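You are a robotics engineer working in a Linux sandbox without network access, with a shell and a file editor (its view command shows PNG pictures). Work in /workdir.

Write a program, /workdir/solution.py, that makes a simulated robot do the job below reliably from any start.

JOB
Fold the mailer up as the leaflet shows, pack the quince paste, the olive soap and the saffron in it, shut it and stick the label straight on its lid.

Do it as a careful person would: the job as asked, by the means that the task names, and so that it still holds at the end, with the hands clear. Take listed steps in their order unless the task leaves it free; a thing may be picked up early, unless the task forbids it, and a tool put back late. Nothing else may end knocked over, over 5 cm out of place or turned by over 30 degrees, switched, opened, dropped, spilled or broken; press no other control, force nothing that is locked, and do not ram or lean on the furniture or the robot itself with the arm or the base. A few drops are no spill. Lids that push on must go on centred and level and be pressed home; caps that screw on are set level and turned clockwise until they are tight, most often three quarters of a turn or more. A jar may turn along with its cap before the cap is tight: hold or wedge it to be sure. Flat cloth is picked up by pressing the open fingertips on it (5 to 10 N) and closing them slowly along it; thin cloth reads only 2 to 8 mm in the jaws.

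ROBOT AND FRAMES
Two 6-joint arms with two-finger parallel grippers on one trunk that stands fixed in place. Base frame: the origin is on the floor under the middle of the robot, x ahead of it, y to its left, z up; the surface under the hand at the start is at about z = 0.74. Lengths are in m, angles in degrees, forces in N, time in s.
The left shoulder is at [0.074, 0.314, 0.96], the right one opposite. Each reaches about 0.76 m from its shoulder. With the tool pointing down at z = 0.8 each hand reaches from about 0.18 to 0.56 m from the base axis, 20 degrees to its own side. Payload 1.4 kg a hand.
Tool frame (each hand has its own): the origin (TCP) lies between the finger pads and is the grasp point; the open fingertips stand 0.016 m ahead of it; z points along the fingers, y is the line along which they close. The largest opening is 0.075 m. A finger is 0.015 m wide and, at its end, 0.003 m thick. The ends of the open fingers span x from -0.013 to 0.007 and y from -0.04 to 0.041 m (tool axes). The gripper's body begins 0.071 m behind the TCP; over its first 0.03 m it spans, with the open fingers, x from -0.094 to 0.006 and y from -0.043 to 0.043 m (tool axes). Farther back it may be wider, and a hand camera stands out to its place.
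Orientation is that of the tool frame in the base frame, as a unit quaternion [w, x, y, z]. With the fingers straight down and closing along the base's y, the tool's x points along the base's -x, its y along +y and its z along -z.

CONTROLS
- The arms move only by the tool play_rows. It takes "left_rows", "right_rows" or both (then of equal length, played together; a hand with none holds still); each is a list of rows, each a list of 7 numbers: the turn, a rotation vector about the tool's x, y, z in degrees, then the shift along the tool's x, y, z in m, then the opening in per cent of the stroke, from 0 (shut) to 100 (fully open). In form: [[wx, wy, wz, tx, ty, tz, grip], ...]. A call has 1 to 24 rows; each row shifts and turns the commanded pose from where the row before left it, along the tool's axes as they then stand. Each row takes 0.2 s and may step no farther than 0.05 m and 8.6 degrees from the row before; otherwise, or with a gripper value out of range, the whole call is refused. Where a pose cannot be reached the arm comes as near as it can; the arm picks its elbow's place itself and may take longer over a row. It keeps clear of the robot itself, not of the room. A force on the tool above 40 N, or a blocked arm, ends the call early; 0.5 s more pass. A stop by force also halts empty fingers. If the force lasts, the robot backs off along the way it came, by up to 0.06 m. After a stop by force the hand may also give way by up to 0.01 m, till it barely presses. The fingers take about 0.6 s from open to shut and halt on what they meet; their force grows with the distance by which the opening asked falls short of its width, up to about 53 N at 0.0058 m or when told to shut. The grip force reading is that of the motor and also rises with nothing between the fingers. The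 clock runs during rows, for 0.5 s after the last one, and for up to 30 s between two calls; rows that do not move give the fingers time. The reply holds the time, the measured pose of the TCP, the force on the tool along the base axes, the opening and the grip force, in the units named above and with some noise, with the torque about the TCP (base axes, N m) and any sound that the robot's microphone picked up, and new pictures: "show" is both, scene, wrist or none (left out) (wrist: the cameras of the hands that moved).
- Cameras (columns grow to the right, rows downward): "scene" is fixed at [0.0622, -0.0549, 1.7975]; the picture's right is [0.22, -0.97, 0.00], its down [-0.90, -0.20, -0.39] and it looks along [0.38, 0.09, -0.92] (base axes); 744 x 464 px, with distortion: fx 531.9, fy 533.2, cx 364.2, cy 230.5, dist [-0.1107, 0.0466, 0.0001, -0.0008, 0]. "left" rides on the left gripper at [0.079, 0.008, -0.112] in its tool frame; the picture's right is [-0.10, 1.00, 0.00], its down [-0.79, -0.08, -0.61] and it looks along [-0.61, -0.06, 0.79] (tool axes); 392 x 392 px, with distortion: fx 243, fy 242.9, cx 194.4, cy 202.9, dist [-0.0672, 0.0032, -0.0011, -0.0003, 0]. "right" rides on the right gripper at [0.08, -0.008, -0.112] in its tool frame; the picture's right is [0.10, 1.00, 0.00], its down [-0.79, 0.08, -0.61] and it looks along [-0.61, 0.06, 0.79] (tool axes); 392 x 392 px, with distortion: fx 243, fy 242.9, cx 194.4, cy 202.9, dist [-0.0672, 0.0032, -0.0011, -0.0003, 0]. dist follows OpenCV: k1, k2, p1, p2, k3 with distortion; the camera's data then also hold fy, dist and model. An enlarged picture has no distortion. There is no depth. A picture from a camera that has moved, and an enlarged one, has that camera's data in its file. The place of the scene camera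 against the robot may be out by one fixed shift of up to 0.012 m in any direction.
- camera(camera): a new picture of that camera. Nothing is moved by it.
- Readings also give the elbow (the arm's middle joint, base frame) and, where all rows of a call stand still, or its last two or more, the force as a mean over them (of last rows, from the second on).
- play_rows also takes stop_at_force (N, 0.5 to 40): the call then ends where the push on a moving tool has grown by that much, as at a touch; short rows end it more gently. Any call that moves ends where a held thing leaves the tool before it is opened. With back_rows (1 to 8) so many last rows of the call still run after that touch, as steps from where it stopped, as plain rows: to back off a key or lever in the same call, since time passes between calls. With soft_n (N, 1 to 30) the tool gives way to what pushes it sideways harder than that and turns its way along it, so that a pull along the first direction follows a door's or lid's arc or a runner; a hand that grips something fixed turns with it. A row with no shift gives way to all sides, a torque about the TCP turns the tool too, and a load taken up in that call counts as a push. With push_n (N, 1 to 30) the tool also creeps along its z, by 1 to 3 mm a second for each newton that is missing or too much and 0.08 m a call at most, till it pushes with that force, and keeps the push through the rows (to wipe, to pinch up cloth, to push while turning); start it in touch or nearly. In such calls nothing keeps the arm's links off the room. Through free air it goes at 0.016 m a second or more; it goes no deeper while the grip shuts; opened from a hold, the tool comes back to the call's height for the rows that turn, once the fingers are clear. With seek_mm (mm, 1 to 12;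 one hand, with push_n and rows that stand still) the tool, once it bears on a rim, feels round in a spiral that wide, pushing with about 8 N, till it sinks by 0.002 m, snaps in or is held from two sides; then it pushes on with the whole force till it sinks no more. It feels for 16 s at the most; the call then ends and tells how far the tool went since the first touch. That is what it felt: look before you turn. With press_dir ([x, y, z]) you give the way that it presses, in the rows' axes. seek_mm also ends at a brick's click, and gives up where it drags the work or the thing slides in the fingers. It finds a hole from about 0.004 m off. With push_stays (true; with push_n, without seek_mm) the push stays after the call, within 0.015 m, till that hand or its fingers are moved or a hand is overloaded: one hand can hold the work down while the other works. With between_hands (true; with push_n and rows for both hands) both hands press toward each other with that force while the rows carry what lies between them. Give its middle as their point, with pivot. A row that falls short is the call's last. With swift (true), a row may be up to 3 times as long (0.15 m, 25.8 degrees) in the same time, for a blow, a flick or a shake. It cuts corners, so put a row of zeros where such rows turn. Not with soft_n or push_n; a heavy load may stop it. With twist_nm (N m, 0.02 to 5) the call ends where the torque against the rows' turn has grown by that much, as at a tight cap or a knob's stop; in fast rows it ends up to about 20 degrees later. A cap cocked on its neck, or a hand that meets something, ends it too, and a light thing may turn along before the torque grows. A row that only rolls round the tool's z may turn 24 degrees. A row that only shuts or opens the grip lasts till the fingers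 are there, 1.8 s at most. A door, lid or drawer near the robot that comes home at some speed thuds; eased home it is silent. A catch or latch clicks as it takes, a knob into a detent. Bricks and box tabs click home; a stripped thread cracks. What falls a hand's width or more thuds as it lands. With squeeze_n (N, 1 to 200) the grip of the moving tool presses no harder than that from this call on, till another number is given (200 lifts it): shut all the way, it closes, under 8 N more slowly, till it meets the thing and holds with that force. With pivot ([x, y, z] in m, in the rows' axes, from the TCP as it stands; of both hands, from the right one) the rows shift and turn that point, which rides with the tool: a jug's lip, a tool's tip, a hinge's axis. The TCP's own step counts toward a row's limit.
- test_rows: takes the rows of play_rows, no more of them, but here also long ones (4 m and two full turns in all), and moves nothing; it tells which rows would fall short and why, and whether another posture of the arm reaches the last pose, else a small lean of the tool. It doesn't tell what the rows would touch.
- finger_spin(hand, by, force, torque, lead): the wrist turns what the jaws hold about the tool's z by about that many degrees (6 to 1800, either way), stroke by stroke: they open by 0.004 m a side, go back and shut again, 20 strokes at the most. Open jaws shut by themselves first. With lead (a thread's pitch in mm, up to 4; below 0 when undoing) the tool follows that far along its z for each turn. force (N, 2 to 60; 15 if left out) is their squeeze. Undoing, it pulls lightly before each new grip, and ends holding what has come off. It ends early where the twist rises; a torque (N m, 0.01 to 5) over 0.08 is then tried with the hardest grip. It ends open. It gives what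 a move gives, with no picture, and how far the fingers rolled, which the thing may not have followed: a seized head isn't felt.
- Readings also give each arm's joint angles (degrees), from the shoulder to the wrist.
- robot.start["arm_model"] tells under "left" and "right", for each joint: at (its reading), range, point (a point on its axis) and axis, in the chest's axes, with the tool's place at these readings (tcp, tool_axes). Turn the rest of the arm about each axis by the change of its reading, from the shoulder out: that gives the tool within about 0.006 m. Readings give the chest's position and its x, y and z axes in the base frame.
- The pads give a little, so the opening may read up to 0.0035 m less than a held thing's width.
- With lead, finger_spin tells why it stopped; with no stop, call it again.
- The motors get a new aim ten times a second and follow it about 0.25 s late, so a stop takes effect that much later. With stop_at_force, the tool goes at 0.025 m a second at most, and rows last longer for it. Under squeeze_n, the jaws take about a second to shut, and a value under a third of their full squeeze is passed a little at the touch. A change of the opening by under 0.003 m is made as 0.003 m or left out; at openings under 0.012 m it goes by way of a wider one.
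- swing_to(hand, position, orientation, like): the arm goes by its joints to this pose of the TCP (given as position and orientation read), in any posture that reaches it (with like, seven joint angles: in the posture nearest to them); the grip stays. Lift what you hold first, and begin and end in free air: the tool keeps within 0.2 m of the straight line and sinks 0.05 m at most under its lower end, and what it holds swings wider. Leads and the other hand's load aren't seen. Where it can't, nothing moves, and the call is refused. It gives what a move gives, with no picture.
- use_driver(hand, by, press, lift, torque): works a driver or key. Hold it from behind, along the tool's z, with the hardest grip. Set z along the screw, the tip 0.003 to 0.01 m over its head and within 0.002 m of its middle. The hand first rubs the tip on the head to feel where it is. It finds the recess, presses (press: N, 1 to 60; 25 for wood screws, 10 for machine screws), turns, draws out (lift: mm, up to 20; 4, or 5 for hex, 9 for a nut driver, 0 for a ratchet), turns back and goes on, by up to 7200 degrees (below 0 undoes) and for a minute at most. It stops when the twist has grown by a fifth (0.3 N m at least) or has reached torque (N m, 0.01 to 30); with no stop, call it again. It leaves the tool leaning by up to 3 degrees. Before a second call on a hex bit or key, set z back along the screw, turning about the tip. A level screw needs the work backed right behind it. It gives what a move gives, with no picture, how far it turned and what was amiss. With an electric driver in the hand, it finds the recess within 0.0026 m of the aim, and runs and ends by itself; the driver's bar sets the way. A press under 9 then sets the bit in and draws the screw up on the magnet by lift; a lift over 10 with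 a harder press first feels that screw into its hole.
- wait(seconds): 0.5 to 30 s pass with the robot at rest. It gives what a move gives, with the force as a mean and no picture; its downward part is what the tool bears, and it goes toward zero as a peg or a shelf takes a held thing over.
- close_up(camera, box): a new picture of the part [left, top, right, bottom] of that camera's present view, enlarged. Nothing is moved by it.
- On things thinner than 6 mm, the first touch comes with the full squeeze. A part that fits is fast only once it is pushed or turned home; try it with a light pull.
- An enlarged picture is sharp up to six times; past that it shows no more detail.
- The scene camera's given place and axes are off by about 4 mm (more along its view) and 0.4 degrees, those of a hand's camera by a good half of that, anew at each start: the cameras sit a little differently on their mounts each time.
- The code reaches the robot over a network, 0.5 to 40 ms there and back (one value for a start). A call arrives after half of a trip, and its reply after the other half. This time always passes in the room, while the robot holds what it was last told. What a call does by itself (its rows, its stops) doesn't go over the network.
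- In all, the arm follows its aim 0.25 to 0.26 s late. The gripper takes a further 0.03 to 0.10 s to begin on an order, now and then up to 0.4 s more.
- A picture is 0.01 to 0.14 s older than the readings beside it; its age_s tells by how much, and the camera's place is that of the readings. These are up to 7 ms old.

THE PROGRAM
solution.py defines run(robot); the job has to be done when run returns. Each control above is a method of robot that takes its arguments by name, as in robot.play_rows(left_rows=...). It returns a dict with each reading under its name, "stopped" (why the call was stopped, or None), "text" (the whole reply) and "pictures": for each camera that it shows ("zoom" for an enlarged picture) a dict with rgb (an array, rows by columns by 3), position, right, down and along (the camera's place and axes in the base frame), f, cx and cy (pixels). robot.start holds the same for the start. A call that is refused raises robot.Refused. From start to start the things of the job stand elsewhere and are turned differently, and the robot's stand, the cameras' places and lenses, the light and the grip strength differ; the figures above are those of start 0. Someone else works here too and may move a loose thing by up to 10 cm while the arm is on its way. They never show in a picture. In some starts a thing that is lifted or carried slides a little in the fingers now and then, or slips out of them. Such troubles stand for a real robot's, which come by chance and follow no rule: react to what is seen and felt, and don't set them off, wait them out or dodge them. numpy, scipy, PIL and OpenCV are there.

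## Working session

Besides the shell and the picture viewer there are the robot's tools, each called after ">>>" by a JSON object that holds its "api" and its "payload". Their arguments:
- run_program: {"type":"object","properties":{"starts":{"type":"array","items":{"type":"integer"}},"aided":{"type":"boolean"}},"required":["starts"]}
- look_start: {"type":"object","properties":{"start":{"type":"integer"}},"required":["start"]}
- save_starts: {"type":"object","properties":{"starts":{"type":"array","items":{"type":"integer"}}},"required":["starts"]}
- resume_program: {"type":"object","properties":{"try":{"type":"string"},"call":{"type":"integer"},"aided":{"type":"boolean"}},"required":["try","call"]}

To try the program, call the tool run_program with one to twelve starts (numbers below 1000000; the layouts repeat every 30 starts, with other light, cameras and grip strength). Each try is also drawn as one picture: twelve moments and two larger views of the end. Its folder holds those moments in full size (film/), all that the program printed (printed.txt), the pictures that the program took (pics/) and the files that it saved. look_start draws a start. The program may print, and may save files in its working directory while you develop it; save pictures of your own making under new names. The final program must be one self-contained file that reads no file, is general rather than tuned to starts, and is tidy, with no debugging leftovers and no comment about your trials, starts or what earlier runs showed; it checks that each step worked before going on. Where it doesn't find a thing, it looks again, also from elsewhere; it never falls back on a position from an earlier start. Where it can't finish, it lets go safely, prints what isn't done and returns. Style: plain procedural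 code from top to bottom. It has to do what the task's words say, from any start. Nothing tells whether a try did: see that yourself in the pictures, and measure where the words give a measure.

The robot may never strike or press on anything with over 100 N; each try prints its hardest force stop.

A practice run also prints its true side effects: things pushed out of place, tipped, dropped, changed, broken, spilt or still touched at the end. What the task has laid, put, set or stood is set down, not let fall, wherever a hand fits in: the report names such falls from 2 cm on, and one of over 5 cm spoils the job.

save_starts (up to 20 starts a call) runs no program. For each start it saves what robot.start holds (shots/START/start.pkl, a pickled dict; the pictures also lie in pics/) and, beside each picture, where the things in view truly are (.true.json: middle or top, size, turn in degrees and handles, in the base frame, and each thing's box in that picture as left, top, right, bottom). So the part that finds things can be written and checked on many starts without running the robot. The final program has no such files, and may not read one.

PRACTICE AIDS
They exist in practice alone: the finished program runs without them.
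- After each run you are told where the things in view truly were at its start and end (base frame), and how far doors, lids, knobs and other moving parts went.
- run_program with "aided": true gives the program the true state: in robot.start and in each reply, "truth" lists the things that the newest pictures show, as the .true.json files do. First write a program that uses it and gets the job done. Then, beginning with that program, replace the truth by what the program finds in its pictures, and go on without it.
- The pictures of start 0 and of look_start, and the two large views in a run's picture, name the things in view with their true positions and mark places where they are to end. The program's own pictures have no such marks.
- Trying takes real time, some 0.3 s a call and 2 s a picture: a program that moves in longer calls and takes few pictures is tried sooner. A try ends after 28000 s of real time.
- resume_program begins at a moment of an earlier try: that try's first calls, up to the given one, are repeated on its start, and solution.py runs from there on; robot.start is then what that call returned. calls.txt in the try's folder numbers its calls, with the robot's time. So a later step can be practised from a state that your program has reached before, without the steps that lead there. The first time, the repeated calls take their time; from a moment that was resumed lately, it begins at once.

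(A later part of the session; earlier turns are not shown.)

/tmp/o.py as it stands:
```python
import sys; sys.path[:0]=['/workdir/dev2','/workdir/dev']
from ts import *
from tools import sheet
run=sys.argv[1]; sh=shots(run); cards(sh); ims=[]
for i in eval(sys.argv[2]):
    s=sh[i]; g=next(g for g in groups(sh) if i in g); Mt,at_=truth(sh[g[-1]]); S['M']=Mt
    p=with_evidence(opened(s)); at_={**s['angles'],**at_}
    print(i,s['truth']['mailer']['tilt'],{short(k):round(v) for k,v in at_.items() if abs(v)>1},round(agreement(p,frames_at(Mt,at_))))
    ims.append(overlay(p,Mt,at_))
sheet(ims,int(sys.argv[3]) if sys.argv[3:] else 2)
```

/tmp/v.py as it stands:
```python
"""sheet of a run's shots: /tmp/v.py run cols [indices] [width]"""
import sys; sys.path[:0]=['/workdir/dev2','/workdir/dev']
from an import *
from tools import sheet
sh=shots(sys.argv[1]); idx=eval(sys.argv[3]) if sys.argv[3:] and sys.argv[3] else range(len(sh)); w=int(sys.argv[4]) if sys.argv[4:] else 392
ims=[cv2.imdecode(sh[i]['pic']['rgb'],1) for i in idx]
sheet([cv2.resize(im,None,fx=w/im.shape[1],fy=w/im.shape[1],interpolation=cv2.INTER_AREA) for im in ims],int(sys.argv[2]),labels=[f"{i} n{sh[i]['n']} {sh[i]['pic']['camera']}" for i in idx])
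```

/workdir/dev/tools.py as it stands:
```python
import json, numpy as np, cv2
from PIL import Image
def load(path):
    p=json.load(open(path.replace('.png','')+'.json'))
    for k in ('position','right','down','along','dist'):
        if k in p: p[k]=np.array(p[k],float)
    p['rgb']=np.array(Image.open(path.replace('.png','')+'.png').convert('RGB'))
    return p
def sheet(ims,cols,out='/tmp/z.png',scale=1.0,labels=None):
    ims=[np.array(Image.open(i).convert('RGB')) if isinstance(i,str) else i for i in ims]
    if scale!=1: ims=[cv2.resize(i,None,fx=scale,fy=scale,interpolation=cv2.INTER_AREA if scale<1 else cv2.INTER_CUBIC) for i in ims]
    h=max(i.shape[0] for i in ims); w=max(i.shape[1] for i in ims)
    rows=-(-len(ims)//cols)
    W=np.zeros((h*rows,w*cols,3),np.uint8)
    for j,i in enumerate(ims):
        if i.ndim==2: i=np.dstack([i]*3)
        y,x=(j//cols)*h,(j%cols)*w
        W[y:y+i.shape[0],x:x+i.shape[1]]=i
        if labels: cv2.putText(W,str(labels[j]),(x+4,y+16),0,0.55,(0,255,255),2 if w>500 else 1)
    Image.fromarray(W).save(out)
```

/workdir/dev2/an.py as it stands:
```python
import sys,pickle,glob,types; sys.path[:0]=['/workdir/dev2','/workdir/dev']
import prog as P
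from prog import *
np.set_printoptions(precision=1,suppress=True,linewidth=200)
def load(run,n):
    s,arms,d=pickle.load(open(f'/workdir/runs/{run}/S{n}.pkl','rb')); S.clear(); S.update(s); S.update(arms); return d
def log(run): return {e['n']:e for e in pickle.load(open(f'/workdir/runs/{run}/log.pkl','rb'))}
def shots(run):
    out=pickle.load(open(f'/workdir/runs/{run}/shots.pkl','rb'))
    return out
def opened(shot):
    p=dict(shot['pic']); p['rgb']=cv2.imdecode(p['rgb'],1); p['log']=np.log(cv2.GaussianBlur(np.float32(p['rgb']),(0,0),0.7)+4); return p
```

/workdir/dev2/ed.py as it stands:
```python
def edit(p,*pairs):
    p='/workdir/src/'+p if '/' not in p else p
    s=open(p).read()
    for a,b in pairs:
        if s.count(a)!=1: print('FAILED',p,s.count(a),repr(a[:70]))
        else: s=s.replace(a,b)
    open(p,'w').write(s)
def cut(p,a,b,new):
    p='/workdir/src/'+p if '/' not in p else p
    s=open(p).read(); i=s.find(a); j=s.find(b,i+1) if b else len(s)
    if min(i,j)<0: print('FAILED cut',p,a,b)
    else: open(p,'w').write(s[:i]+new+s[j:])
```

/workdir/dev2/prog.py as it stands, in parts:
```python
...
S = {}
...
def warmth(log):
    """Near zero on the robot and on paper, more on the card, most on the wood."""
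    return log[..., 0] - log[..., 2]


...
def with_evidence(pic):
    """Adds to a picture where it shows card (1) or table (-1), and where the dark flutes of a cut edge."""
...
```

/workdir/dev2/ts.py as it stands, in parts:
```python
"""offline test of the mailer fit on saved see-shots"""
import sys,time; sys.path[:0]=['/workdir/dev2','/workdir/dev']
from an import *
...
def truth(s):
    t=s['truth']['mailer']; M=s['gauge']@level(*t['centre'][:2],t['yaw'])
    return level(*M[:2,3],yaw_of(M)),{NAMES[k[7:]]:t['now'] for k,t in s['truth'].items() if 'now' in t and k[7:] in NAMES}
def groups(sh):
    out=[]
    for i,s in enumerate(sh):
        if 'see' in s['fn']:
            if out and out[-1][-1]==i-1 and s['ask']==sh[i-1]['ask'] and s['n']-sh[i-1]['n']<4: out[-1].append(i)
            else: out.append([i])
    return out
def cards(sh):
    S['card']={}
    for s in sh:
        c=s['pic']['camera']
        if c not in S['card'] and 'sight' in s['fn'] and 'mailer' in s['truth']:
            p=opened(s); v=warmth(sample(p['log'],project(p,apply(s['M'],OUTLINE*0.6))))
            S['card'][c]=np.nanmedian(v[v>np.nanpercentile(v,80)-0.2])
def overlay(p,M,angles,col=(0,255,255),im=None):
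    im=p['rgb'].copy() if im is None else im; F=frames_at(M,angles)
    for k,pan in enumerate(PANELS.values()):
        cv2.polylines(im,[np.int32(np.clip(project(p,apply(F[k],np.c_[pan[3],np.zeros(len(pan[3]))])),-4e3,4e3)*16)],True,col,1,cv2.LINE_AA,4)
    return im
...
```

>>> {"api": "run_program", "payload": {"starts": [15,6,19,2,7,28], "aided": true}}

```text
start 15: the program ran to its end; ended at 399 s after 411 calls; force stops 0; side effects: none; picture: runs/094_start15/film.png
truly, at the start (base frame, m): mailer middle [0.408, -0.028, 0.741], turned -9.0 degrees; quince paste middle [0.325, 0.422, 0.749], turned 145.0 degrees; mailer inside top [0.409, -0.024, 0.743], turned -9.0 degrees; olive soap middle [0.264, 0.285, 0.749], turned -21.0 degrees; saffron middle [0.272, -0.2, 0.748], turned -16.0 degrees; label middle [0.398, -0.232, 0.815], turned -119.0 degrees; mailer left lid wing middle [0.331, 0.158, 0.741], turned to 0.0 degrees (shut 90.0, open 0.0); mailer tuck flap middle [0.448, 0.222, 0.741], turned to -0.0 degrees (shut 90.0, open 0.0); mailer lid middle [0.435, 0.141, 0.741], turned to -0.0 degrees (shut 90.0, open 0.0); mailer left back ear middle [0.309, 0.074, 0.741], turned to 0.0 degrees (shut 90.0, open 0.0); mailer back wall middle [0.422, 0.058, 0.741], turned to -0.0 degrees (shut 90.0, open 0.0); mailer left front ear middle [0.282, -0.094, 0.741], turned to -0.0 degrees (shut 90.0, open 0.0); mailer left outer wall middle [0.284, -0.008, 0.741], turned to -0.0 degrees (shut 90.0, open 0.0); mailer left wall top middle [0.248, -0.002, 0.741], turned to 0.0 degrees (shut 90.0, open 0.0); mailer right lid wing middle [0.54, 0.125, 0.741], turned to 0.0 degrees (shut 90.0, open 0.0); mailer left inner wall middle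 [0.214, 0.003, 0.741], turned to 0.0 degrees (shut 90.0, open 0.0)
truly, at the end (base frame, m): mailer middle [0.413, 0.087, 0.741], turned -2.0 degrees; quince paste middle [0.479, 0.494, 0.749], turned -96.0 degrees; mailer inside top [0.414, 0.091, 0.743], turned -2.0 degrees; olive soap middle [0.38, 0.498, 0.749], turned -59.0 degrees; saffron middle [0.272, -0.2, 0.748], turned -16.0 degrees; label middle [0.398, -0.231, 0.815], turned -119.0 degrees; label feeder middle [0.434, -0.251, 0.777], turned -119.0 degrees; mailer tuck flap middle [0.416, 0.153, 0.939], turned to 14.8 degrees (shut 90.0, open 0.0); mailer left lid wing middle [0.31, 0.152, 0.858], turned to 0.1 degrees (shut 90.0, open 0.0); mailer lid middle [0.416, 0.147, 0.858], turned to -11.2 degrees (shut 90.0, open 0.0); mailer left back ear middle [0.306, 0.158, 0.773], turned to -34.2 degrees (shut 90.0, open 0.0); mailer left front ear middle [0.296, 0.01, 0.754], turned to 0.1 degrees (shut 90.0, open 0.0); mailer front wall middle [0.41, 0.004, 0.754], turned to 23.6 degrees (shut 90.0, open 0.0); mailer back wall middle [0.415, 0.14, 0.774], turned to 92.0 degrees (shut 90.0, open 0.0); mailer right lid wing middle [0.522, 0.143, 0.858], turned to 0.0 degrees (shut 90.0, open 0.0); mailer right front ear middle [0.524, 0.0, 0.754], turned to 0.0 degrees (shut 90.0, open 0.0)
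truly, parts that move: mailer left lid wing turns from 90 (shut) to 0 (open) degrees: 0 at the start, 0 to 0.1 on the way, 0.1 at the end; mailer tuck flap turns from 90 (shut) to 0 (open) degrees: -0 at the start, -0 to 61.2 on the way, 14.8 at the end; mailer lid turns from 90 (shut) to 0 (open) degrees: -0 at the start, -29 to 6.2 on the way, -11.2 at the end; mailer left back ear turns from 90 (shut) to 0 (open) degrees: 0 at the start, -68.1 to 0 on the way, -34.2 at the end; mailer back wall turns from 90 (shut) to 0 (open) degrees: -0 at the start, -0.1 to 158.2 on the way, 92 at the end; mailer left front ear turns from 90 (shut) to 0 (open) degrees: -0 at the start, -0 to 0.1 on the way, 0.1 at the end; mailer left outer wall turns from 90 (shut) to 0 (open) degrees: -0 at the start, -0 to 0.4 on the way, 0.2 at the end; mailer left wall top turns from 90 (shut) to 0 (open) degrees: 0 at the start, 0 to 0 on the way, 0 at the end

start 6: the program ran to its end; ended at 306 s after 280 calls; force stops 0; side effects: none; picture: runs/094_start6/film.png
truly, at the start (base frame, m): mailer middle [0.375, 0.099, 0.741], turned -94.0 degrees; quince paste middle [0.376, 0.475, 0.749], turned 48.0 degrees; mailer inside top [0.379, 0.099, 0.743], turned -94.0 degrees; olive soap middle [0.537, 0.481, 0.749], turned 96.0 degrees; saffron middle [0.35, -0.19, 0.748], turned 175.0 degrees; label middle [0.565, -0.252, 0.815], turned -50.0 degrees; mailer right front ear middle [0.282, -0.008, 0.741], turned to -0.0 degrees (shut 90.0, open 0.0); mailer left inner wall middle [0.389, 0.296, 0.741], turned to 0.0 degrees (shut 90.0, open 0.0); mailer left wall top middle [0.387, 0.26, 0.741], turned to 0.0 degrees (shut 90.0, open 0.0); mailer right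 wall top middle [0.363, -0.062, 0.741], turned to 0.0 degrees (shut 90.0, open 0.0); mailer right outer wall middle [0.366, -0.027, 0.741], turned to -0.0 degrees (shut 90.0, open 0.0); mailer right inner wall middle [0.36, -0.098, 0.741], turned to 0.0 degrees (shut 90.0, open 0.0); mailer left outer wall middle [0.384, 0.225, 0.741], turned to -0.0 degrees (shut 90.0, open 0.0); mailer left front ear middle [0.298, 0.219, 0.741], turned to -0.0 degrees (shut 90.0, open 0.0); mailer front wall middle [0.289, 0.105, 0.741], turned to 0.0 degrees (shut 90.0, open 0.0); mailer left back ear middle [0.468, 0.206, 0.741], turned to 0.0 degrees (shut 90.0, open 0.0)
truly, at the end (base frame, m): mailer middle [0.419, 0.102, 0.741], turned -6.0 degrees; quince paste middle [0.389, 0.497, 0.749], turned 30.0 degrees; mailer inside top [0.42, 0.106, 0.743], turned -6.0 degrees; olive soap middle [0.537, 0.481, 0.749], turned 96.0 degrees; saffron middle [0.35, -0.19, 0.748], turned 175.0 degrees; label middle [0.565, -0.252, 0.815], turned -50.0 degrees; mailer left lid wing middle [0.32, 0.171, 0.858], turned to 0.0 degrees (shut 90.0, open 0.0); mailer tuck flap middle [0.426, 0.168, 0.938], turned to 15.3 degrees (shut 90.0, open 0.0); mailer lid middle [0.425, 0.161, 0.858], turned to -13.8 degrees (shut 90.0, open 0.0); mailer left back ear middle [0.318, 0.18, 0.773], turned to -40.4 degrees (shut 90.0, open 0.0); mailer front wall middle [0.411, 0.019, 0.755], turned to 24.0 degrees (shut 90.0, open 0.0); mailer left front ear middle [0.298, 0.031, 0.754], turned to 0.0 degrees (shut 90.0, open 0.0); mailer back wall middle [0.424, 0.153, 0.774], turned to 93.4 degrees (shut 90.0, open 0.0); mailer right lid wing middle [0.531, 0.151, 0.858], turned to 0.1 degrees (shut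 90.0, open 0.0); mailer right front ear middle [0.524, 0.009, 0.754], turned to 0.0 degrees (shut 90.0, open 0.0); label feeder middle [0.596, -0.226, 0.777], turned -50.0 degrees
truly, parts that move: mailer right front ear turns from 90 (shut) to 0 (open) degrees: -0 at the start, -0 to -0 on the way, 0 at the end; mailer left inner wall turns from 90 (shut) to 0 (open) degrees: 0 at the start, 0 to 0 on the way, 0 at the end; mailer left wall top turns from 90 (shut) to 0 (open) degrees: 0 at the start, 0 to 0 on the way, 0 at the end; mailer right wall top turns from 90 (shut) to 0 (open) degrees: 0 at the start, 0 to 0 on the way, 0 at the end; mailer right outer wall turns from 90 (shut) to 0 (open) degrees: -0 at the start, -0 to 0.2 on the way, 0.2 at the end; mailer right inner wall turns from 90 (shut) to 0 (open) degrees: 0 at the start, 0 to 0 on the way, 0 at the end; mailer left outer wall turns from 90 (shut) to 0 (open) degrees: -0 at the start, -0 to 0.3 on the way, 0.3 at the end; mailer left front ear turns from 90 (shut) to 0 (open) degrees: -0 at the start, -0 to -0 on the way, 0 at the end

start 19: the program ran to its end; ended at 408 s after 370 calls; force stops 0; side effects: none; picture: runs/094_start19/film.png
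truly, at the start (base frame, m): mailer middle [0.445, 0.057, 0.741], turned -102.0 degrees; quince paste middle [0.455, 0.404, 0.749], turned -130.0 degrees; mailer inside top [0.449, 0.057, 0.743], turned -102.0 degrees; olive soap middle [0.69, 0.205, 0.749], turned -26.0 degrees; saffron middle [0.705, -0.121, 0.748], turned 51.0 degrees; label middle [0.513, -0.293, 0.815], turned -74.0 degrees; mailer right inner wall middle [0.404, -0.135, 0.741], turned to 0.0 degrees (shut 90.0, open 0.0); mailer right front ear middle [0.338, -0.036, 0.741], turned to -0.0 degrees (shut 90.0, open 0.0); mailer right wall top middle [0.411, -0.101, 0.741], turned to 0.0 degrees (shut 90.0, open 0.0); mailer right outer wall middle [0.419, -0.066, 0.741], turned to -0.0 degrees (shut 90.0, open 0.0); mailer left front ear middle [0.386, 0.187, 0.741], turned to -0.0 degrees (shut 90.0, open 0.0); mailer front wall middle [0.361, 0.076, 0.741], turned to 0.0 degrees (shut 90.0, open 0.0); mailer right back ear middle [0.504, -0.072, 0.741], turned to 0.0 degrees (shut 90.0, open 0.0); mailer left outer wall middle [0.472, 0.181, 0.741], turned to -0.0 degrees (shut 90.0, open 0.0); mailer left wall top middle [0.479, 0.216, 0.741], turned to 0.0 degrees (shut 90.0, open 0.0); mailer left inner wall middle [0.487, 0.25, 0.741], turned to 0.0 degrees (shut 90.0, open 0.0)
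truly, at the end (base frame, m): mailer middle [0.427, 0.152, 0.741], turned -98.0 degrees; quince paste middle [0.482, 0.491, 0.749], turned -96.0 degrees; mailer inside top [0.431, 0.152, 0.743], turned -98.0 degrees; olive soap middle [0.384, 0.494, 0.749], turned 30.0 degrees; saffron middle [0.374, -0.208, 0.748], turned 73.0 degrees; label middle [0.513, -0.293, 0.815], turned -74.0 degrees; mailer right inner wall middle [0.399, -0.043, 0.742], turned to -0.0 degrees (shut 90.0, open 0.0); mailer left front ear middle [0.381, 0.273, 0.772], turned to -11.8 degrees (shut 90.0, open 0.0); mailer right lid wing middle [0.479, 0.038, 0.857], turned to 0.1 degrees (shut 90.0, open 0.0); mailer left inner wall middle [0.454, 0.347, 0.742], turned to -0.0 degrees (shut 90.0, open 0.0); mailer right wall top middle [0.404, -0.008, 0.742], turned to -0.0 degrees (shut 90.0, open 0.0); mailer right front ear middle [0.349, 0.049, 0.772], turned to -11.8 degrees (shut 90.0, open 0.0); mailer left wall top middle [0.449, 0.313, 0.742], turned to -0.0 degrees (shut 90.0, open 0.0); mailer left lid wing middle [0.509, 0.248, 0.857], turned to 0.1 degrees (shut 90.0, open 0.0); mailer right outer wall middle [0.409, 0.028, 0.742], turned to 0.2 degrees (shut 90.0, open 0.0); mailer left outer wall middle [0.444, 0.277, 0.742], turned to 0.0 degrees (shut 90.0, open 0.0)
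truly, parts that move: mailer right inner wall turns from 90 (shut) to 0 (open) degrees: 0 at the start, 0 to 0 on the way, -0 at the end; mailer right front ear turns from 90 (shut) to 0 (open) degrees: -0 at the start, -28 to 0.1 on the way, -11.8 at the end; mailer right wall top turns from 90 (shut) to 0 (open) degrees: 0 at the start, 0 to 0 on the way, -0 at the end; mailer right outer wall turns from 90 (shut) to 0 (open) degrees: -0 at the start, -0 to 0.2 on the way, 0.2 at the end; mailer left front ear turns from 90 (shut) to 0 (open) degrees: -0 at the start, -28 to -0 on the way, -11.8 at the end; mailer front wall turns from 90 (shut) to 0 (open) degrees: 0 at the start, 0 to 147.3 on the way, 84.6 at the end; mailer right back ear turns from 90 (shut) to 0 (open) degrees: 0 at the start, -72 to 0.1 on the way, -38.8 at the end; mailer left outer wall turns from 90 (shut) to 0 (open) degrees: -0 at the start, -0.2 to 0.1 on the way, 0 at the end

start 2: the program ran to its end; ended at 358 s after 342 calls; force stops 0; side effects: none; picture: runs/094_start2/film.png
truly, at the start (base frame, m): mailer middle [0.399, 0.12, 0.741], turned -80.0 degrees; quince paste middle [0.583, 0.336, 0.749], turned 77.0 degrees; mailer inside top [0.403, 0.12, 0.743], turned -80.0 degrees; olive soap middle [0.395, 0.443, 0.749], turned 170.0 degrees; saffron middle [0.289, -0.078, 0.748], turned 166.0 degrees; label middle [0.568, -0.28, 0.815], turned -63.0 degrees; mailer left front ear middle [0.295, 0.216, 0.741], turned to -0.0 degrees (shut 90.0, open 0.0); mailer left outer wall middle [0.376, 0.244, 0.741], turned to -0.0 degrees (shut 90.0, open 0.0); mailer left wall top middle [0.37, 0.279, 0.741], turned to 0.0 degrees (shut 90.0, open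 0.0); mailer left inner wall middle [0.364, 0.313, 0.741], turned to 0.0 degrees (shut 90.0, open 0.0); mailer front wall middle [0.314, 0.104, 0.741], turned to 0.0 degrees (shut 90.0, open 0.0); mailer left back ear middle [0.462, 0.247, 0.741], turned to 0.0 degrees (shut 90.0, open 0.0); mailer right front ear middle [0.336, -0.008, 0.741], turned to -0.0 degrees (shut 90.0, open 0.0); mailer back wall middle [0.484, 0.135, 0.741], turned to -0.0 degrees (shut 90.0, open 0.0); mailer right wall top middle [0.428, -0.04, 0.741], turned to 0.0 degrees (shut 90.0, open 0.0); mailer right inner wall middle [0.435, -0.074, 0.741], turned to 0.0 degrees (shut 90.0, open 0.0)
truly, at the end (base frame, m): mailer middle [0.416, 0.104, 0.741], turned -7.0 degrees; quince paste middle [0.485, 0.498, 0.749], turned 83.0 degrees; mailer inside top [0.417, 0.108, 0.743], turned -7.0 degrees; olive soap middle [0.388, 0.499, 0.749], turned -150.0 degrees; saffron middle [0.39, -0.203, 0.748], turned 105.0 degrees; label middle [0.568, -0.28, 0.815], turned -63.0 degrees; mailer left lid wing middle [0.319, 0.178, 0.858], turned to 0.0 degrees (shut 90.0, open 0.0); mailer tuck flap middle [0.425, 0.17, 0.939], turned to 15.3 degrees (shut 90.0, open 0.0); mailer lid middle [0.424, 0.164, 0.858], turned to -10.6 degrees (shut 90.0, open 0.0); mailer left back ear middle [0.316, 0.184, 0.773], turned to -33.7 degrees (shut 90.0, open 0.0); mailer front wall middle [0.406, 0.021, 0.754], turned to 23.5 degrees (shut 90.0, open 0.0); mailer left front ear middle [0.293, 0.036, 0.754], turned to 0.1 degrees (shut 90.0, open 0.0); mailer back wall middle [0.423, 0.157, 0.774], turned to 91.3 degrees (shut 90.0, open 0.0); mailer right lid wing middle [0.529, 0.151, 0.858], turned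 to 0.1 degrees (shut 90.0, open 0.0); mailer right front ear middle [0.519, 0.008, 0.754], turned to 0.1 degrees (shut 90.0, open 0.0); mailer left outer wall middle [0.291, 0.12, 0.742], turned to 0.1 degrees (shut 90.0, open 0.0)
truly, parts that move: mailer left front ear turns from 90 (shut) to 0 (open) degrees: -0 at the start, -0 to 0.1 on the way, 0.1 at the end; mailer left outer wall turns from 90 (shut) to 0 (open) degrees: -0 at the start, -0 to 0.1 on the way, 0.1 at the end; mailer left wall top turns from 90 (shut) to 0 (open) degrees: 0 at the start, 0 to 0 on the way, -0 at the end; mailer left inner wall turns from 90 (shut) to 0 (open) degrees: 0 at the start, 0 to 0 on the way, 0 at the end; mailer front wall turns from 90 (shut) to 0 (open) degrees: 0 at the start, 0 to 53.5 on the way, 23.5 at the end; mailer left back ear turns from 90 (shut) to 0 (open) degrees: 0 at the start, -68.3 to 0 on the way, -33.7 at the end; mailer right front ear turns from 90 (shut) to 0 (open) degrees: -0 at the start, -0 to 0.1 on the way, 0.1 at the end; mailer back wall turns from 90 (shut) to 0 (open) degrees: -0 at the start, -0.1 to 158.2 on the way, 91.3 at the end

start 7: the program ran to its end; ended at 367 s after 324 calls; force stops 0; side effects: none; picture: runs/094_start7/film.png
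truly, at the start (base frame, m): mailer middle [0.353, 0.085, 0.741], turned -142.0 degrees; quince paste middle [0.298, 0.398, 0.749], turned 37.0 degrees; mailer inside top [0.355, 0.082, 0.743], turned -142.0 degrees; olive soap middle [0.278, 0.495, 0.749], turned 162.0 degrees; saffron middle [0.318, -0.183, 0.748], turned 162.0 degrees; label middle [0.498, -0.23, 0.815], turned -95.0 degrees; mailer right wall top middle [0.225, -0.013, 0.741], turned to 0.0 degrees (shut 90.0, open 0.0); mailer right back ear middle [0.314, -0.052, 0.741], turned to 0.0 degrees (shut 90.0, open 0.0); mailer right outer wall middle [0.253, 0.009, 0.741], turned to -0.0 degrees (shut 90.0, open 0.0); mailer right inner wall middle [0.197, -0.035, 0.741], turned to 0.0 degrees (shut 90.0, open 0.0); mailer left front ear middle [0.391, 0.222, 0.741], turned to -0.0 degrees (shut 90.0, open 0.0); mailer front wall middle [0.3, 0.154, 0.741], turned to 0.0 degrees (shut 90.0, open 0.0); mailer right lid wing middle [0.373, -0.115, 0.741], turned to 0.0 degrees (shut 90.0, open 0.0); mailer right front ear middle [0.211, 0.083, 0.741], turned to -0.0 degrees (shut 90.0, open 0.0); mailer back wall middle [0.406, 0.017, 0.741], turned to -0.0 degrees (shut 90.0, open 0.0); mailer lid middle [0.457, -0.051, 0.741], turned to -0.0 degrees (shut 90.0, open 0.0)
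truly, at the end (base frame, m): mailer middle [0.417, 0.16, 0.741], turned -97.0 degrees; quince paste middle [0.377, 0.498, 0.749], turned 61.0 degrees; mailer inside top [0.421, 0.16, 0.743], turned -97.0 degrees; olive soap middle [0.278, 0.495, 0.749], turned 162.0 degrees; saffron middle [0.318, -0.183, 0.748], turned 162.0 degrees; label middle [0.498, -0.23, 0.815], turned -95.0 degrees; mailer right inner wall middle [0.392, -0.035, 0.742], turned to 0.0 degrees (shut 90.0, open 0.0); mailer left front ear middle [0.37, 0.281, 0.772], turned to -12.9 degrees (shut 90.0, open 0.0); mailer right lid wing middle [0.472, 0.046, 0.857], turned to 0.0 degrees (shut 90.0, open 0.0); mailer left inner wall middle [0.443, 0.356, 0.742], turned to -0.0 degrees (shut 90.0, open 0.0); mailer right wall top middle [0.396, 0.0, 0.742], turned to 0.1 degrees (shut 90.0, open 0.0); mailer right front ear middle [0.341, 0.056, 0.772], turned to -12.9 degrees (shut 90.0, open 0.0); mailer left wall top middle [0.438, 0.321, 0.742], turned to 0.0 degrees (shut 90.0, open 0.0); mailer left lid wing middle [0.5, 0.256, 0.857], turned to 0.0 degrees (shut 90.0, open 0.0); mailer right outer wall middle [0.401, 0.036, 0.742], turned to 0.5 degrees (shut 90.0, open 0.0); mailer left outer wall middle [0.434, 0.285, 0.741], turned to -0.0 degrees (shut 90.0, open 0.0)
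truly, parts that move: mailer right wall top turns from 90 (shut) to 0 (open) degrees: 0 at the start, 0 to 0.1 on the way, 0.1 at the end; mailer right back ear turns from 90 (shut) to 0 (open) degrees: 0 at the start, -68.6 to 0.1 on the way, -35.5 at the end; mailer right outer wall turns from 90 (shut) to 0 (open) degrees: -0 at the start, -0 to 0.5 on the way, 0.5 at the end; mailer right inner wall turns from 90 (shut) to 0 (open) degrees: 0 at the start, 0 to 0 on the way, 0 at the end; mailer left front ear turns from 90 (shut) to 0 (open) degrees: -0 at the start, -30.2 to -0 on the way, -12.9 at the end; mailer front wall turns from 90 (shut) to 0 (open) degrees: 0 at the start, 0 to 147.8 on the way, 84.1 at the end; mailer right lid wing turns from 90 (shut) to 0 (open) degrees: 0 at the start, 0 to 0.1 on the way, 0 at the end; mailer right front ear turns from 90 (shut) to 0 (open) degrees: -0 at the start, -30.2 to -0 on the way, -12.9 at the end

start 28: the program ran to its end; ended at 366 s after 339 calls; force stops 0; side effects: none; picture: runs/094_start28/film.png
truly, at the start (base frame, m): mailer middle [0.433, 0.012, 0.741], turned -95.0 degrees; quince paste middle [0.449, 0.293, 0.749], turned 173.0 degrees; mailer inside top [0.437, 0.012, 0.743], turned -95.0 degrees; olive soap middle [0.544, 0.355, 0.749], turned -106.0 degrees; saffron middle [0.357, -0.366, 0.748], turned -146.0 degrees; label middle [0.524, -0.251, 0.815], turned -105.0 degrees; mailer left front ear middle [0.358, 0.133, 0.741], turned to -0.0 degrees (shut 90.0, open 0.0); mailer front wall middle [0.347, 0.02, 0.741], turned to 0.0 degrees (shut 90.0, open 0.0); mailer left outer wall middle [0.444, 0.138, 0.741], turned to -0.0 degrees (shut 90.0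, open 0.0); mailer right front ear middle [0.338, -0.094, 0.741], turned to -0.0 degrees (shut 90.0, open 0.0); mailer left wall top middle [0.447, 0.174, 0.741], turned to 0.0 degrees (shut 90.0, open 0.0); mailer left inner wall middle [0.45, 0.209, 0.741], turned to 0.0 degrees (shut 90.0, open 0.0); mailer right outer wall middle [0.422, -0.113, 0.741], turned to -0.0 degrees (shut 90.0, open 0.0); mailer right wall top middle [0.418, -0.149, 0.741], turned to 0.0 degrees (shut 90.0, open 0.0); mailer left back ear middle [0.527, 0.118, 0.741], turned to 0.0 degrees (shut 90.0, open 0.0); mailer right inner wall middle [0.415, -0.184, 0.741], turned to 0.0 degrees (shut 90.0, open 0.0)
truly, at the end (base frame, m): mailer middle [0.436, 0.097, 0.741], turned -7.0 degrees; quince paste middle [0.501, 0.493, 0.749], turned -96.0 degrees; mailer inside top [0.437, 0.101, 0.743], turned -7.0 degrees; olive soap middle [0.399, 0.489, 0.749], turned -150.0 degrees; saffron middle [0.357, -0.366, 0.748], turned -146.0 degrees; label middle [0.524, -0.251, 0.815], turned -105.0 degrees; mailer left lid wing middle [0.339, 0.172, 0.858], turned to 0.1 degrees (shut 90.0, open 0.0); mailer tuck flap middle [0.445, 0.168, 0.938], turned to 14.5 degrees (shut 90.0, open 0.0); mailer lid middle [0.444, 0.159, 0.858], turned to -13.7 degrees (shut 90.0, open 0.0); mailer left front ear middle [0.318, 0.044, 0.772], turned to -29.8 degrees (shut 90.0, open 0.0); mailer front wall middle [0.429, 0.042, 0.774], turned to 87.8 degrees (shut 90.0, open 0.0); mailer left back ear middle [0.337, 0.178, 0.773], turned to -39.7 degrees (shut 90.0, open 0.0); label feeder middle [0.564, -0.262, 0.777], turned -105.0 degrees; mailer left outer wall middle [0.311, 0.113, 0.742], turned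 to 0.0 degrees (shut 90.0, open 0.0); mailer left wall top middle [0.276, 0.117, 0.742], turned to 0.0 degrees (shut 90.0, open 0.0); mailer left inner wall middle [0.241, 0.121, 0.742], turned to -0.0 degrees (shut 90.0, open 0.0)
truly, parts that move: mailer left front ear turns from 90 (shut) to 0 (open) degrees: -0 at the start, -61 to 0.1 on the way, -29.8 at the end; mailer front wall turns from 90 (shut) to 0 (open) degrees: 0 at the start, 0 to 156.3 on the way, 87.8 at the end; mailer left outer wall turns from 90 (shut) to 0 (open) degrees: -0 at the start, -0 to 0.2 on the way, 0 at the end; mailer right front ear turns from 90 (shut) to 0 (open) degrees: -0 at the start, -61 to 0.1 on the way, -29.8 at the end; mailer left wall top turns from 90 (shut) to 0 (open) degrees: 0 at the start, 0 to 0.1 on the way, 0 at the end; mailer left inner wall turns from 90 (shut) to 0 (open) degrees: 0 at the start, 0 to 0 on the way, -0 at the end; mailer right outer wall turns from 90 (shut) to 0 (open) degrees: -0 at the start, -0 to 0.3 on the way, 0 at the end; mailer right wall top turns from 90 (shut) to 0 (open) degrees: 0 at the start, 0 to 0 on the way, 0 at the end
```

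```bash
cd /workdir; for d in runs/094_*; do echo "## $d"; grep -E "see @|TROUBLE|Error" $d/log.txt | cut -c1-170 | tail -7; done; python3 /tmp/v.py 094_start2 3 "range(len(sh)-9,len(sh)-3)" 392
```

```text
## runs/094_start15
.see @275 lrs [-0.9,1.5,0.0]->[-1.5,-1.8,0.5] m0.02 *fr22/24
.see @298 lrs [-1.5,0.2,0.5]->[-0.9,-1.9,0.3] m0.02 *tu-3/0
.see @321 lrs [-1.9,0.1,0.3]->[-1.1,-1.8,0.3] m0.02 *tu3/6
.see @344 lrs [-1.1,-2.8,0.3]->[-2.0,-0.5,0.3] m0.02 *tu29/28
.see @406 lrslrslrs [-2.3,7.4,2.3]->[0.3,-3.7,-1.2] m0.28 *tu-19/15 *ba70/92 *li-22/-11 *LBE30/-34 *RBE105/-34
TROUBLE the mailer doesn't look as it should ['fold_back_wall:1450', 'see:1997', 'see:1026']
## runs/094_start19
.see @266 lrs [0.8,-1.9,0.3]->[1.3,-1.8,0.3] m0.02 *tu24/24
.see @316 lrs [0.1,0.1,1.3]->[1.2,-1.2,0.2] m0.13 *tu36/14 *ba105/93 *li-39/-12 *LBE-38/-39 *RBE-47/-39
.see @344 lrs [0.2,-1.3,0.2]->[1.8,-1.5,0.5] m0.07 *fr87/84 tu25/14 ba102/92 li-31/-12 LFE-24/-12 RFE-26/-12
..see @365 lrs [0.9,-7.1,-0.0]->[0.6,-0.8,-0.2] m0.05 *fr142/85 tu23/14 li-21/-12 LFE-32/-12 RFE-26/-12
..pinch(left) @365-365 TROUBLE the left hand can't reach M(424,152,-97.9) t0 mine[0.6,-0.8,-0.2] ba88 fr85 LBE-39 LFE-12 li-12 RBE-39 RFE-12 tu14
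.hand_over(left,(420,150,-98.0)) @352-365 TROUBLE the left hand can't reach M(424,152,-97.9) t0 mine[0.6,-0.8,-0.2] ba88 fr85 LBE-39 LFE-12 li-12 RBE-39 RFE-12 tu14
TROUBLE the left hand can't reach ['fold_right_side:1667', 'fold_side:1653', 'hand_over:1531', 'pinch:1493', 'fly:455', 'by_joints:365']
## runs/094_start2
.see @231 lrs [-1.2,0.4,-0.6]->[-1.0,0.1,-0.6] m0.02 *fr21/24
.see @254 lrs [-1.3,2.1,0.4]->[-0.1,-0.2,0.2] m0.02 *tu3/5
.see @277 lrs [-0.8,-3.3,0.2]->[-0.3,-0.1,0.3] m0.02 *tu29/28
.see @337 lrslrslrs [-1.9,4.7,0.3]->[0.9,0.1,-0.4] m0.25 *tu21/15 *ba96/91 *li-19/-11 *LBE29/-34 *RBE-42/-34
TROUBLE the mailer doesn't look as it should ['fold_back_wall:1450', 'see:1997', 'see:1026']
## runs/094_start28
.see @200 lrs [0.6,0.1,0.1]->[1.5,-2.0,0.4] m0.02 *fr23/24
.see @223 lrs [0.4,-1.1,0.4]->[1.5,-1.5,0.5] m0.01 *tu3/5
.see @246 lrs [0.6,-2.6,0.5]->[0.9,-1.3,0.4] m0.01 *tu28/28
.see @296 lrs [-0.7,3.5,0.4]->[2.4,-1.1,-0.1] m0.13 *tu-37/14 *ba103/93 *li-65/-14 *LBE-42/-40 *RBE-58/-40
.see @334 lrslrslrs [1.5,-2.2,-0.1]->[2.8,1.2,-0.0] m0.19 *fr87/88 RBE-62/-40 RFE-15/-30
TROUBLE the mailer doesn't look as it should ['fold_front_wall:1481', 'fold:1371', 'see:1997', 'see:1026']
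## runs/094_start6
.see @169 lrs [0.7,1.7,0.4]->[0.1,0.3,0.3] m0.01 *fr22/24
.see @192 lrs [-0.7,-1.8,0.3]->[-0.0,-0.1,0.4] m0.01 *tu2/6
.see @215 lrs [0.1,-1.1,0.4]->[0.0,0.2,0.5] m0.01 *tu29/28
.see @275 lrslrslrs [-1.5,5.1,1.5]->[2.4,-1.1,0.2] m0.24 *tu25/15 *ba111/93 *li-44/-14 *LBE-39/-40 *RBE-49/-40
TROUBLE the mailer doesn't look as it should ['fold_back_wall:1450', 'see:1997', 'see:1026']
## runs/094_start7
.see @216 lrs [0.0,-1.4,0.8]->[-0.1,0.2,0.9] m0.02 *tu25/24
.see @268 lrs [-3.2,7.9,0.9]->[1.5,-0.0,0.2] m0.14 *tu163/14 *ba125/92 *li-77/-12 *LBE-35/-36 *RBE-61/-36
.see @298 lrs [1.5,-0.0,0.2]->[4.1,3.2,0.1] m0.12 *fr84/85 tu150/14 ba105/90 li-36/-12 RBE-54/-36 LFE-19/-13
..see @319 lrs [4.6,-4.2,-0.1]->[0.1,0.2,0.2] m0.06 *fr141/84 tu147/14 li-23/-11 RBE-46/-36
..pinch(left) @319-319 TROUBLE the left hand can't reach M(422,156,-97.5) t0 mine[0.1,0.2,0.2] ba88 fr84 LBE-36 LFE-13 li-11 RBE-36 RFE-13 tu14
.hand_over(left,(420,150,-98.0)) @306-319 TROUBLE the left hand can't reach M(422,156,-97.5) t0 mine[0.1,0.2,0.2] ba88 fr84 LBE-36 LFE-13 li-11 RBE-36 RFE-13 tu14
TROUBLE the left hand can't reach ['fold_right_side:1667', 'fold_side:1653', 'hand_over:1531', 'pinch:1493', 'fly:455', 'by_joints:365']
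```

View /tmp/z.png

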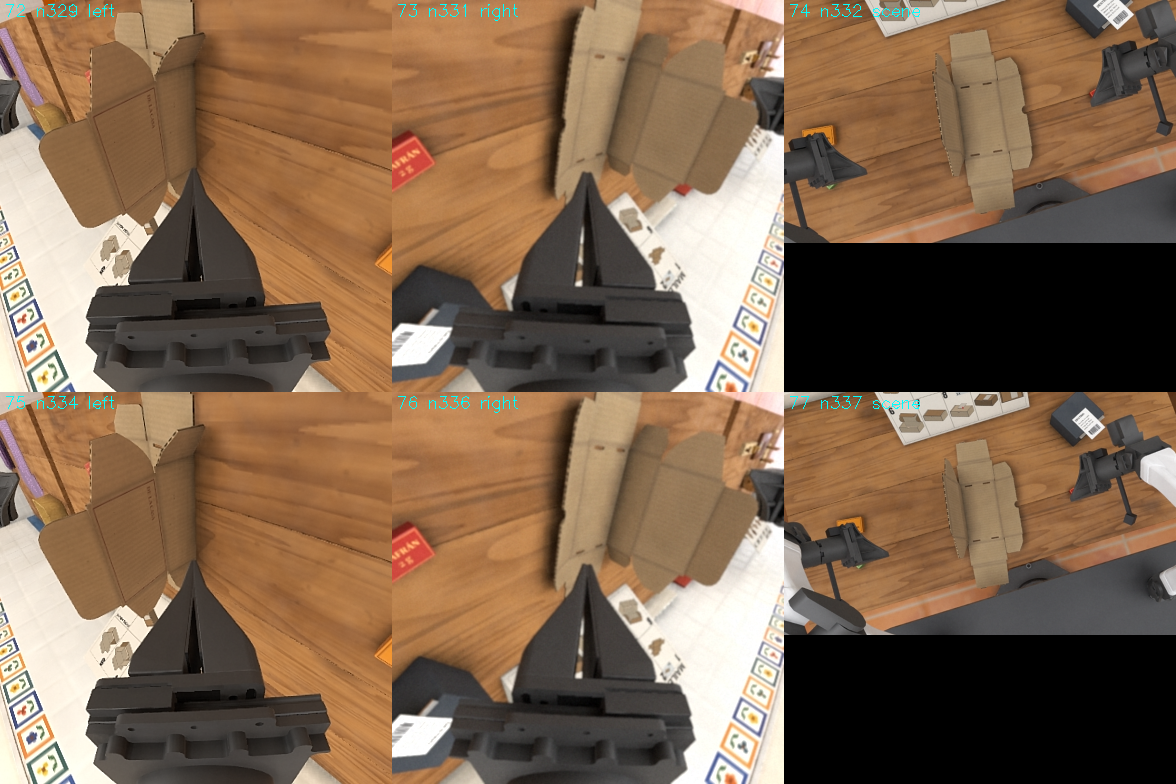

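```bash
cd /workdir && python3 - <<'E'
import sys; sys.path.insert(0,'/workdir/dev2')
from ed import *
cut('/workdir/dev2/ts.py','def cards','def overlay','''def cards(run):
    f=max(glob.glob(f'/workdir/runs/{run}/S*.pkl'),key=lambda f:int(f.split('/S')[-1][:-4])); S['card']=pickle.load(open(f,'rb'))[0]['card']
''')
cut('/workdir/dev2/ts.py','def groups','def cards','''def groups(sh):
    out=[]
    for i,s in enumerate(sh):
        if 'see' in s['fn']:
            if out and out[-1][-1]==i-1 and sh[i-1]['pic']['camera']!='scene': out[-1].append(i)
            else: out.append([i])
    return out
''')
E
sed -i 's/cards(sh)/cards(run)/' dev2/ts.py /tmp/o.py; cat > /tmp/d.py <<'E'
import sys; sys.path[:0]=['/workdir/dev2','/workdir/dev']
from ts import *
from tools import sheet
ims=[]
for run,gi,k in (('094_start2',-1,0),('094_start15',-1,0),('094_start7',-1,1),('094_start28',-1,1)):
    sh=shots(run); cards(run); s=sh[groups(sh)[gi][k]]; S['M']=s['M']; p=with_evidence(opened(s)); L=p['log']
    g=cv2.GaussianBlur(L,(0,0),0.8); m=np.sqrt(sum(cv2.Sobel(g,cv2.CV_32F,a,b)**2 for a,b in ((1,0),(0,1))).sum(2))/8
    f=L@np.float32([1,-1.3,0.3]); f=cv2.GaussianBlur(f,(0,0),0.7); w=warmth(L); hi=np.median(f[w>np.percentile(w,70)])
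    Mt,a=truth(sh[groups(sh)[gi][-1]])
    row=[overlay(p,Mt,{**s['angles'],**a}),cv2.applyColorMap(np.uint8(np.clip(0.7+(f-hi)/0.16*0.35,0,1)*255),cv2.COLORMAP_TURBO)[...,::-1],cv2.cvtColor(np.uint8(127+127*p['card']),8),cv2.cvtColor(np.uint8(np.clip(m/0.15,0,1)*255),8)]
    ims+=[np.ascontiguousarray(im[:270]) for im in row]
sheet(ims,4)
E
python3 /tmp/d.py
```

```text
(no output)
```

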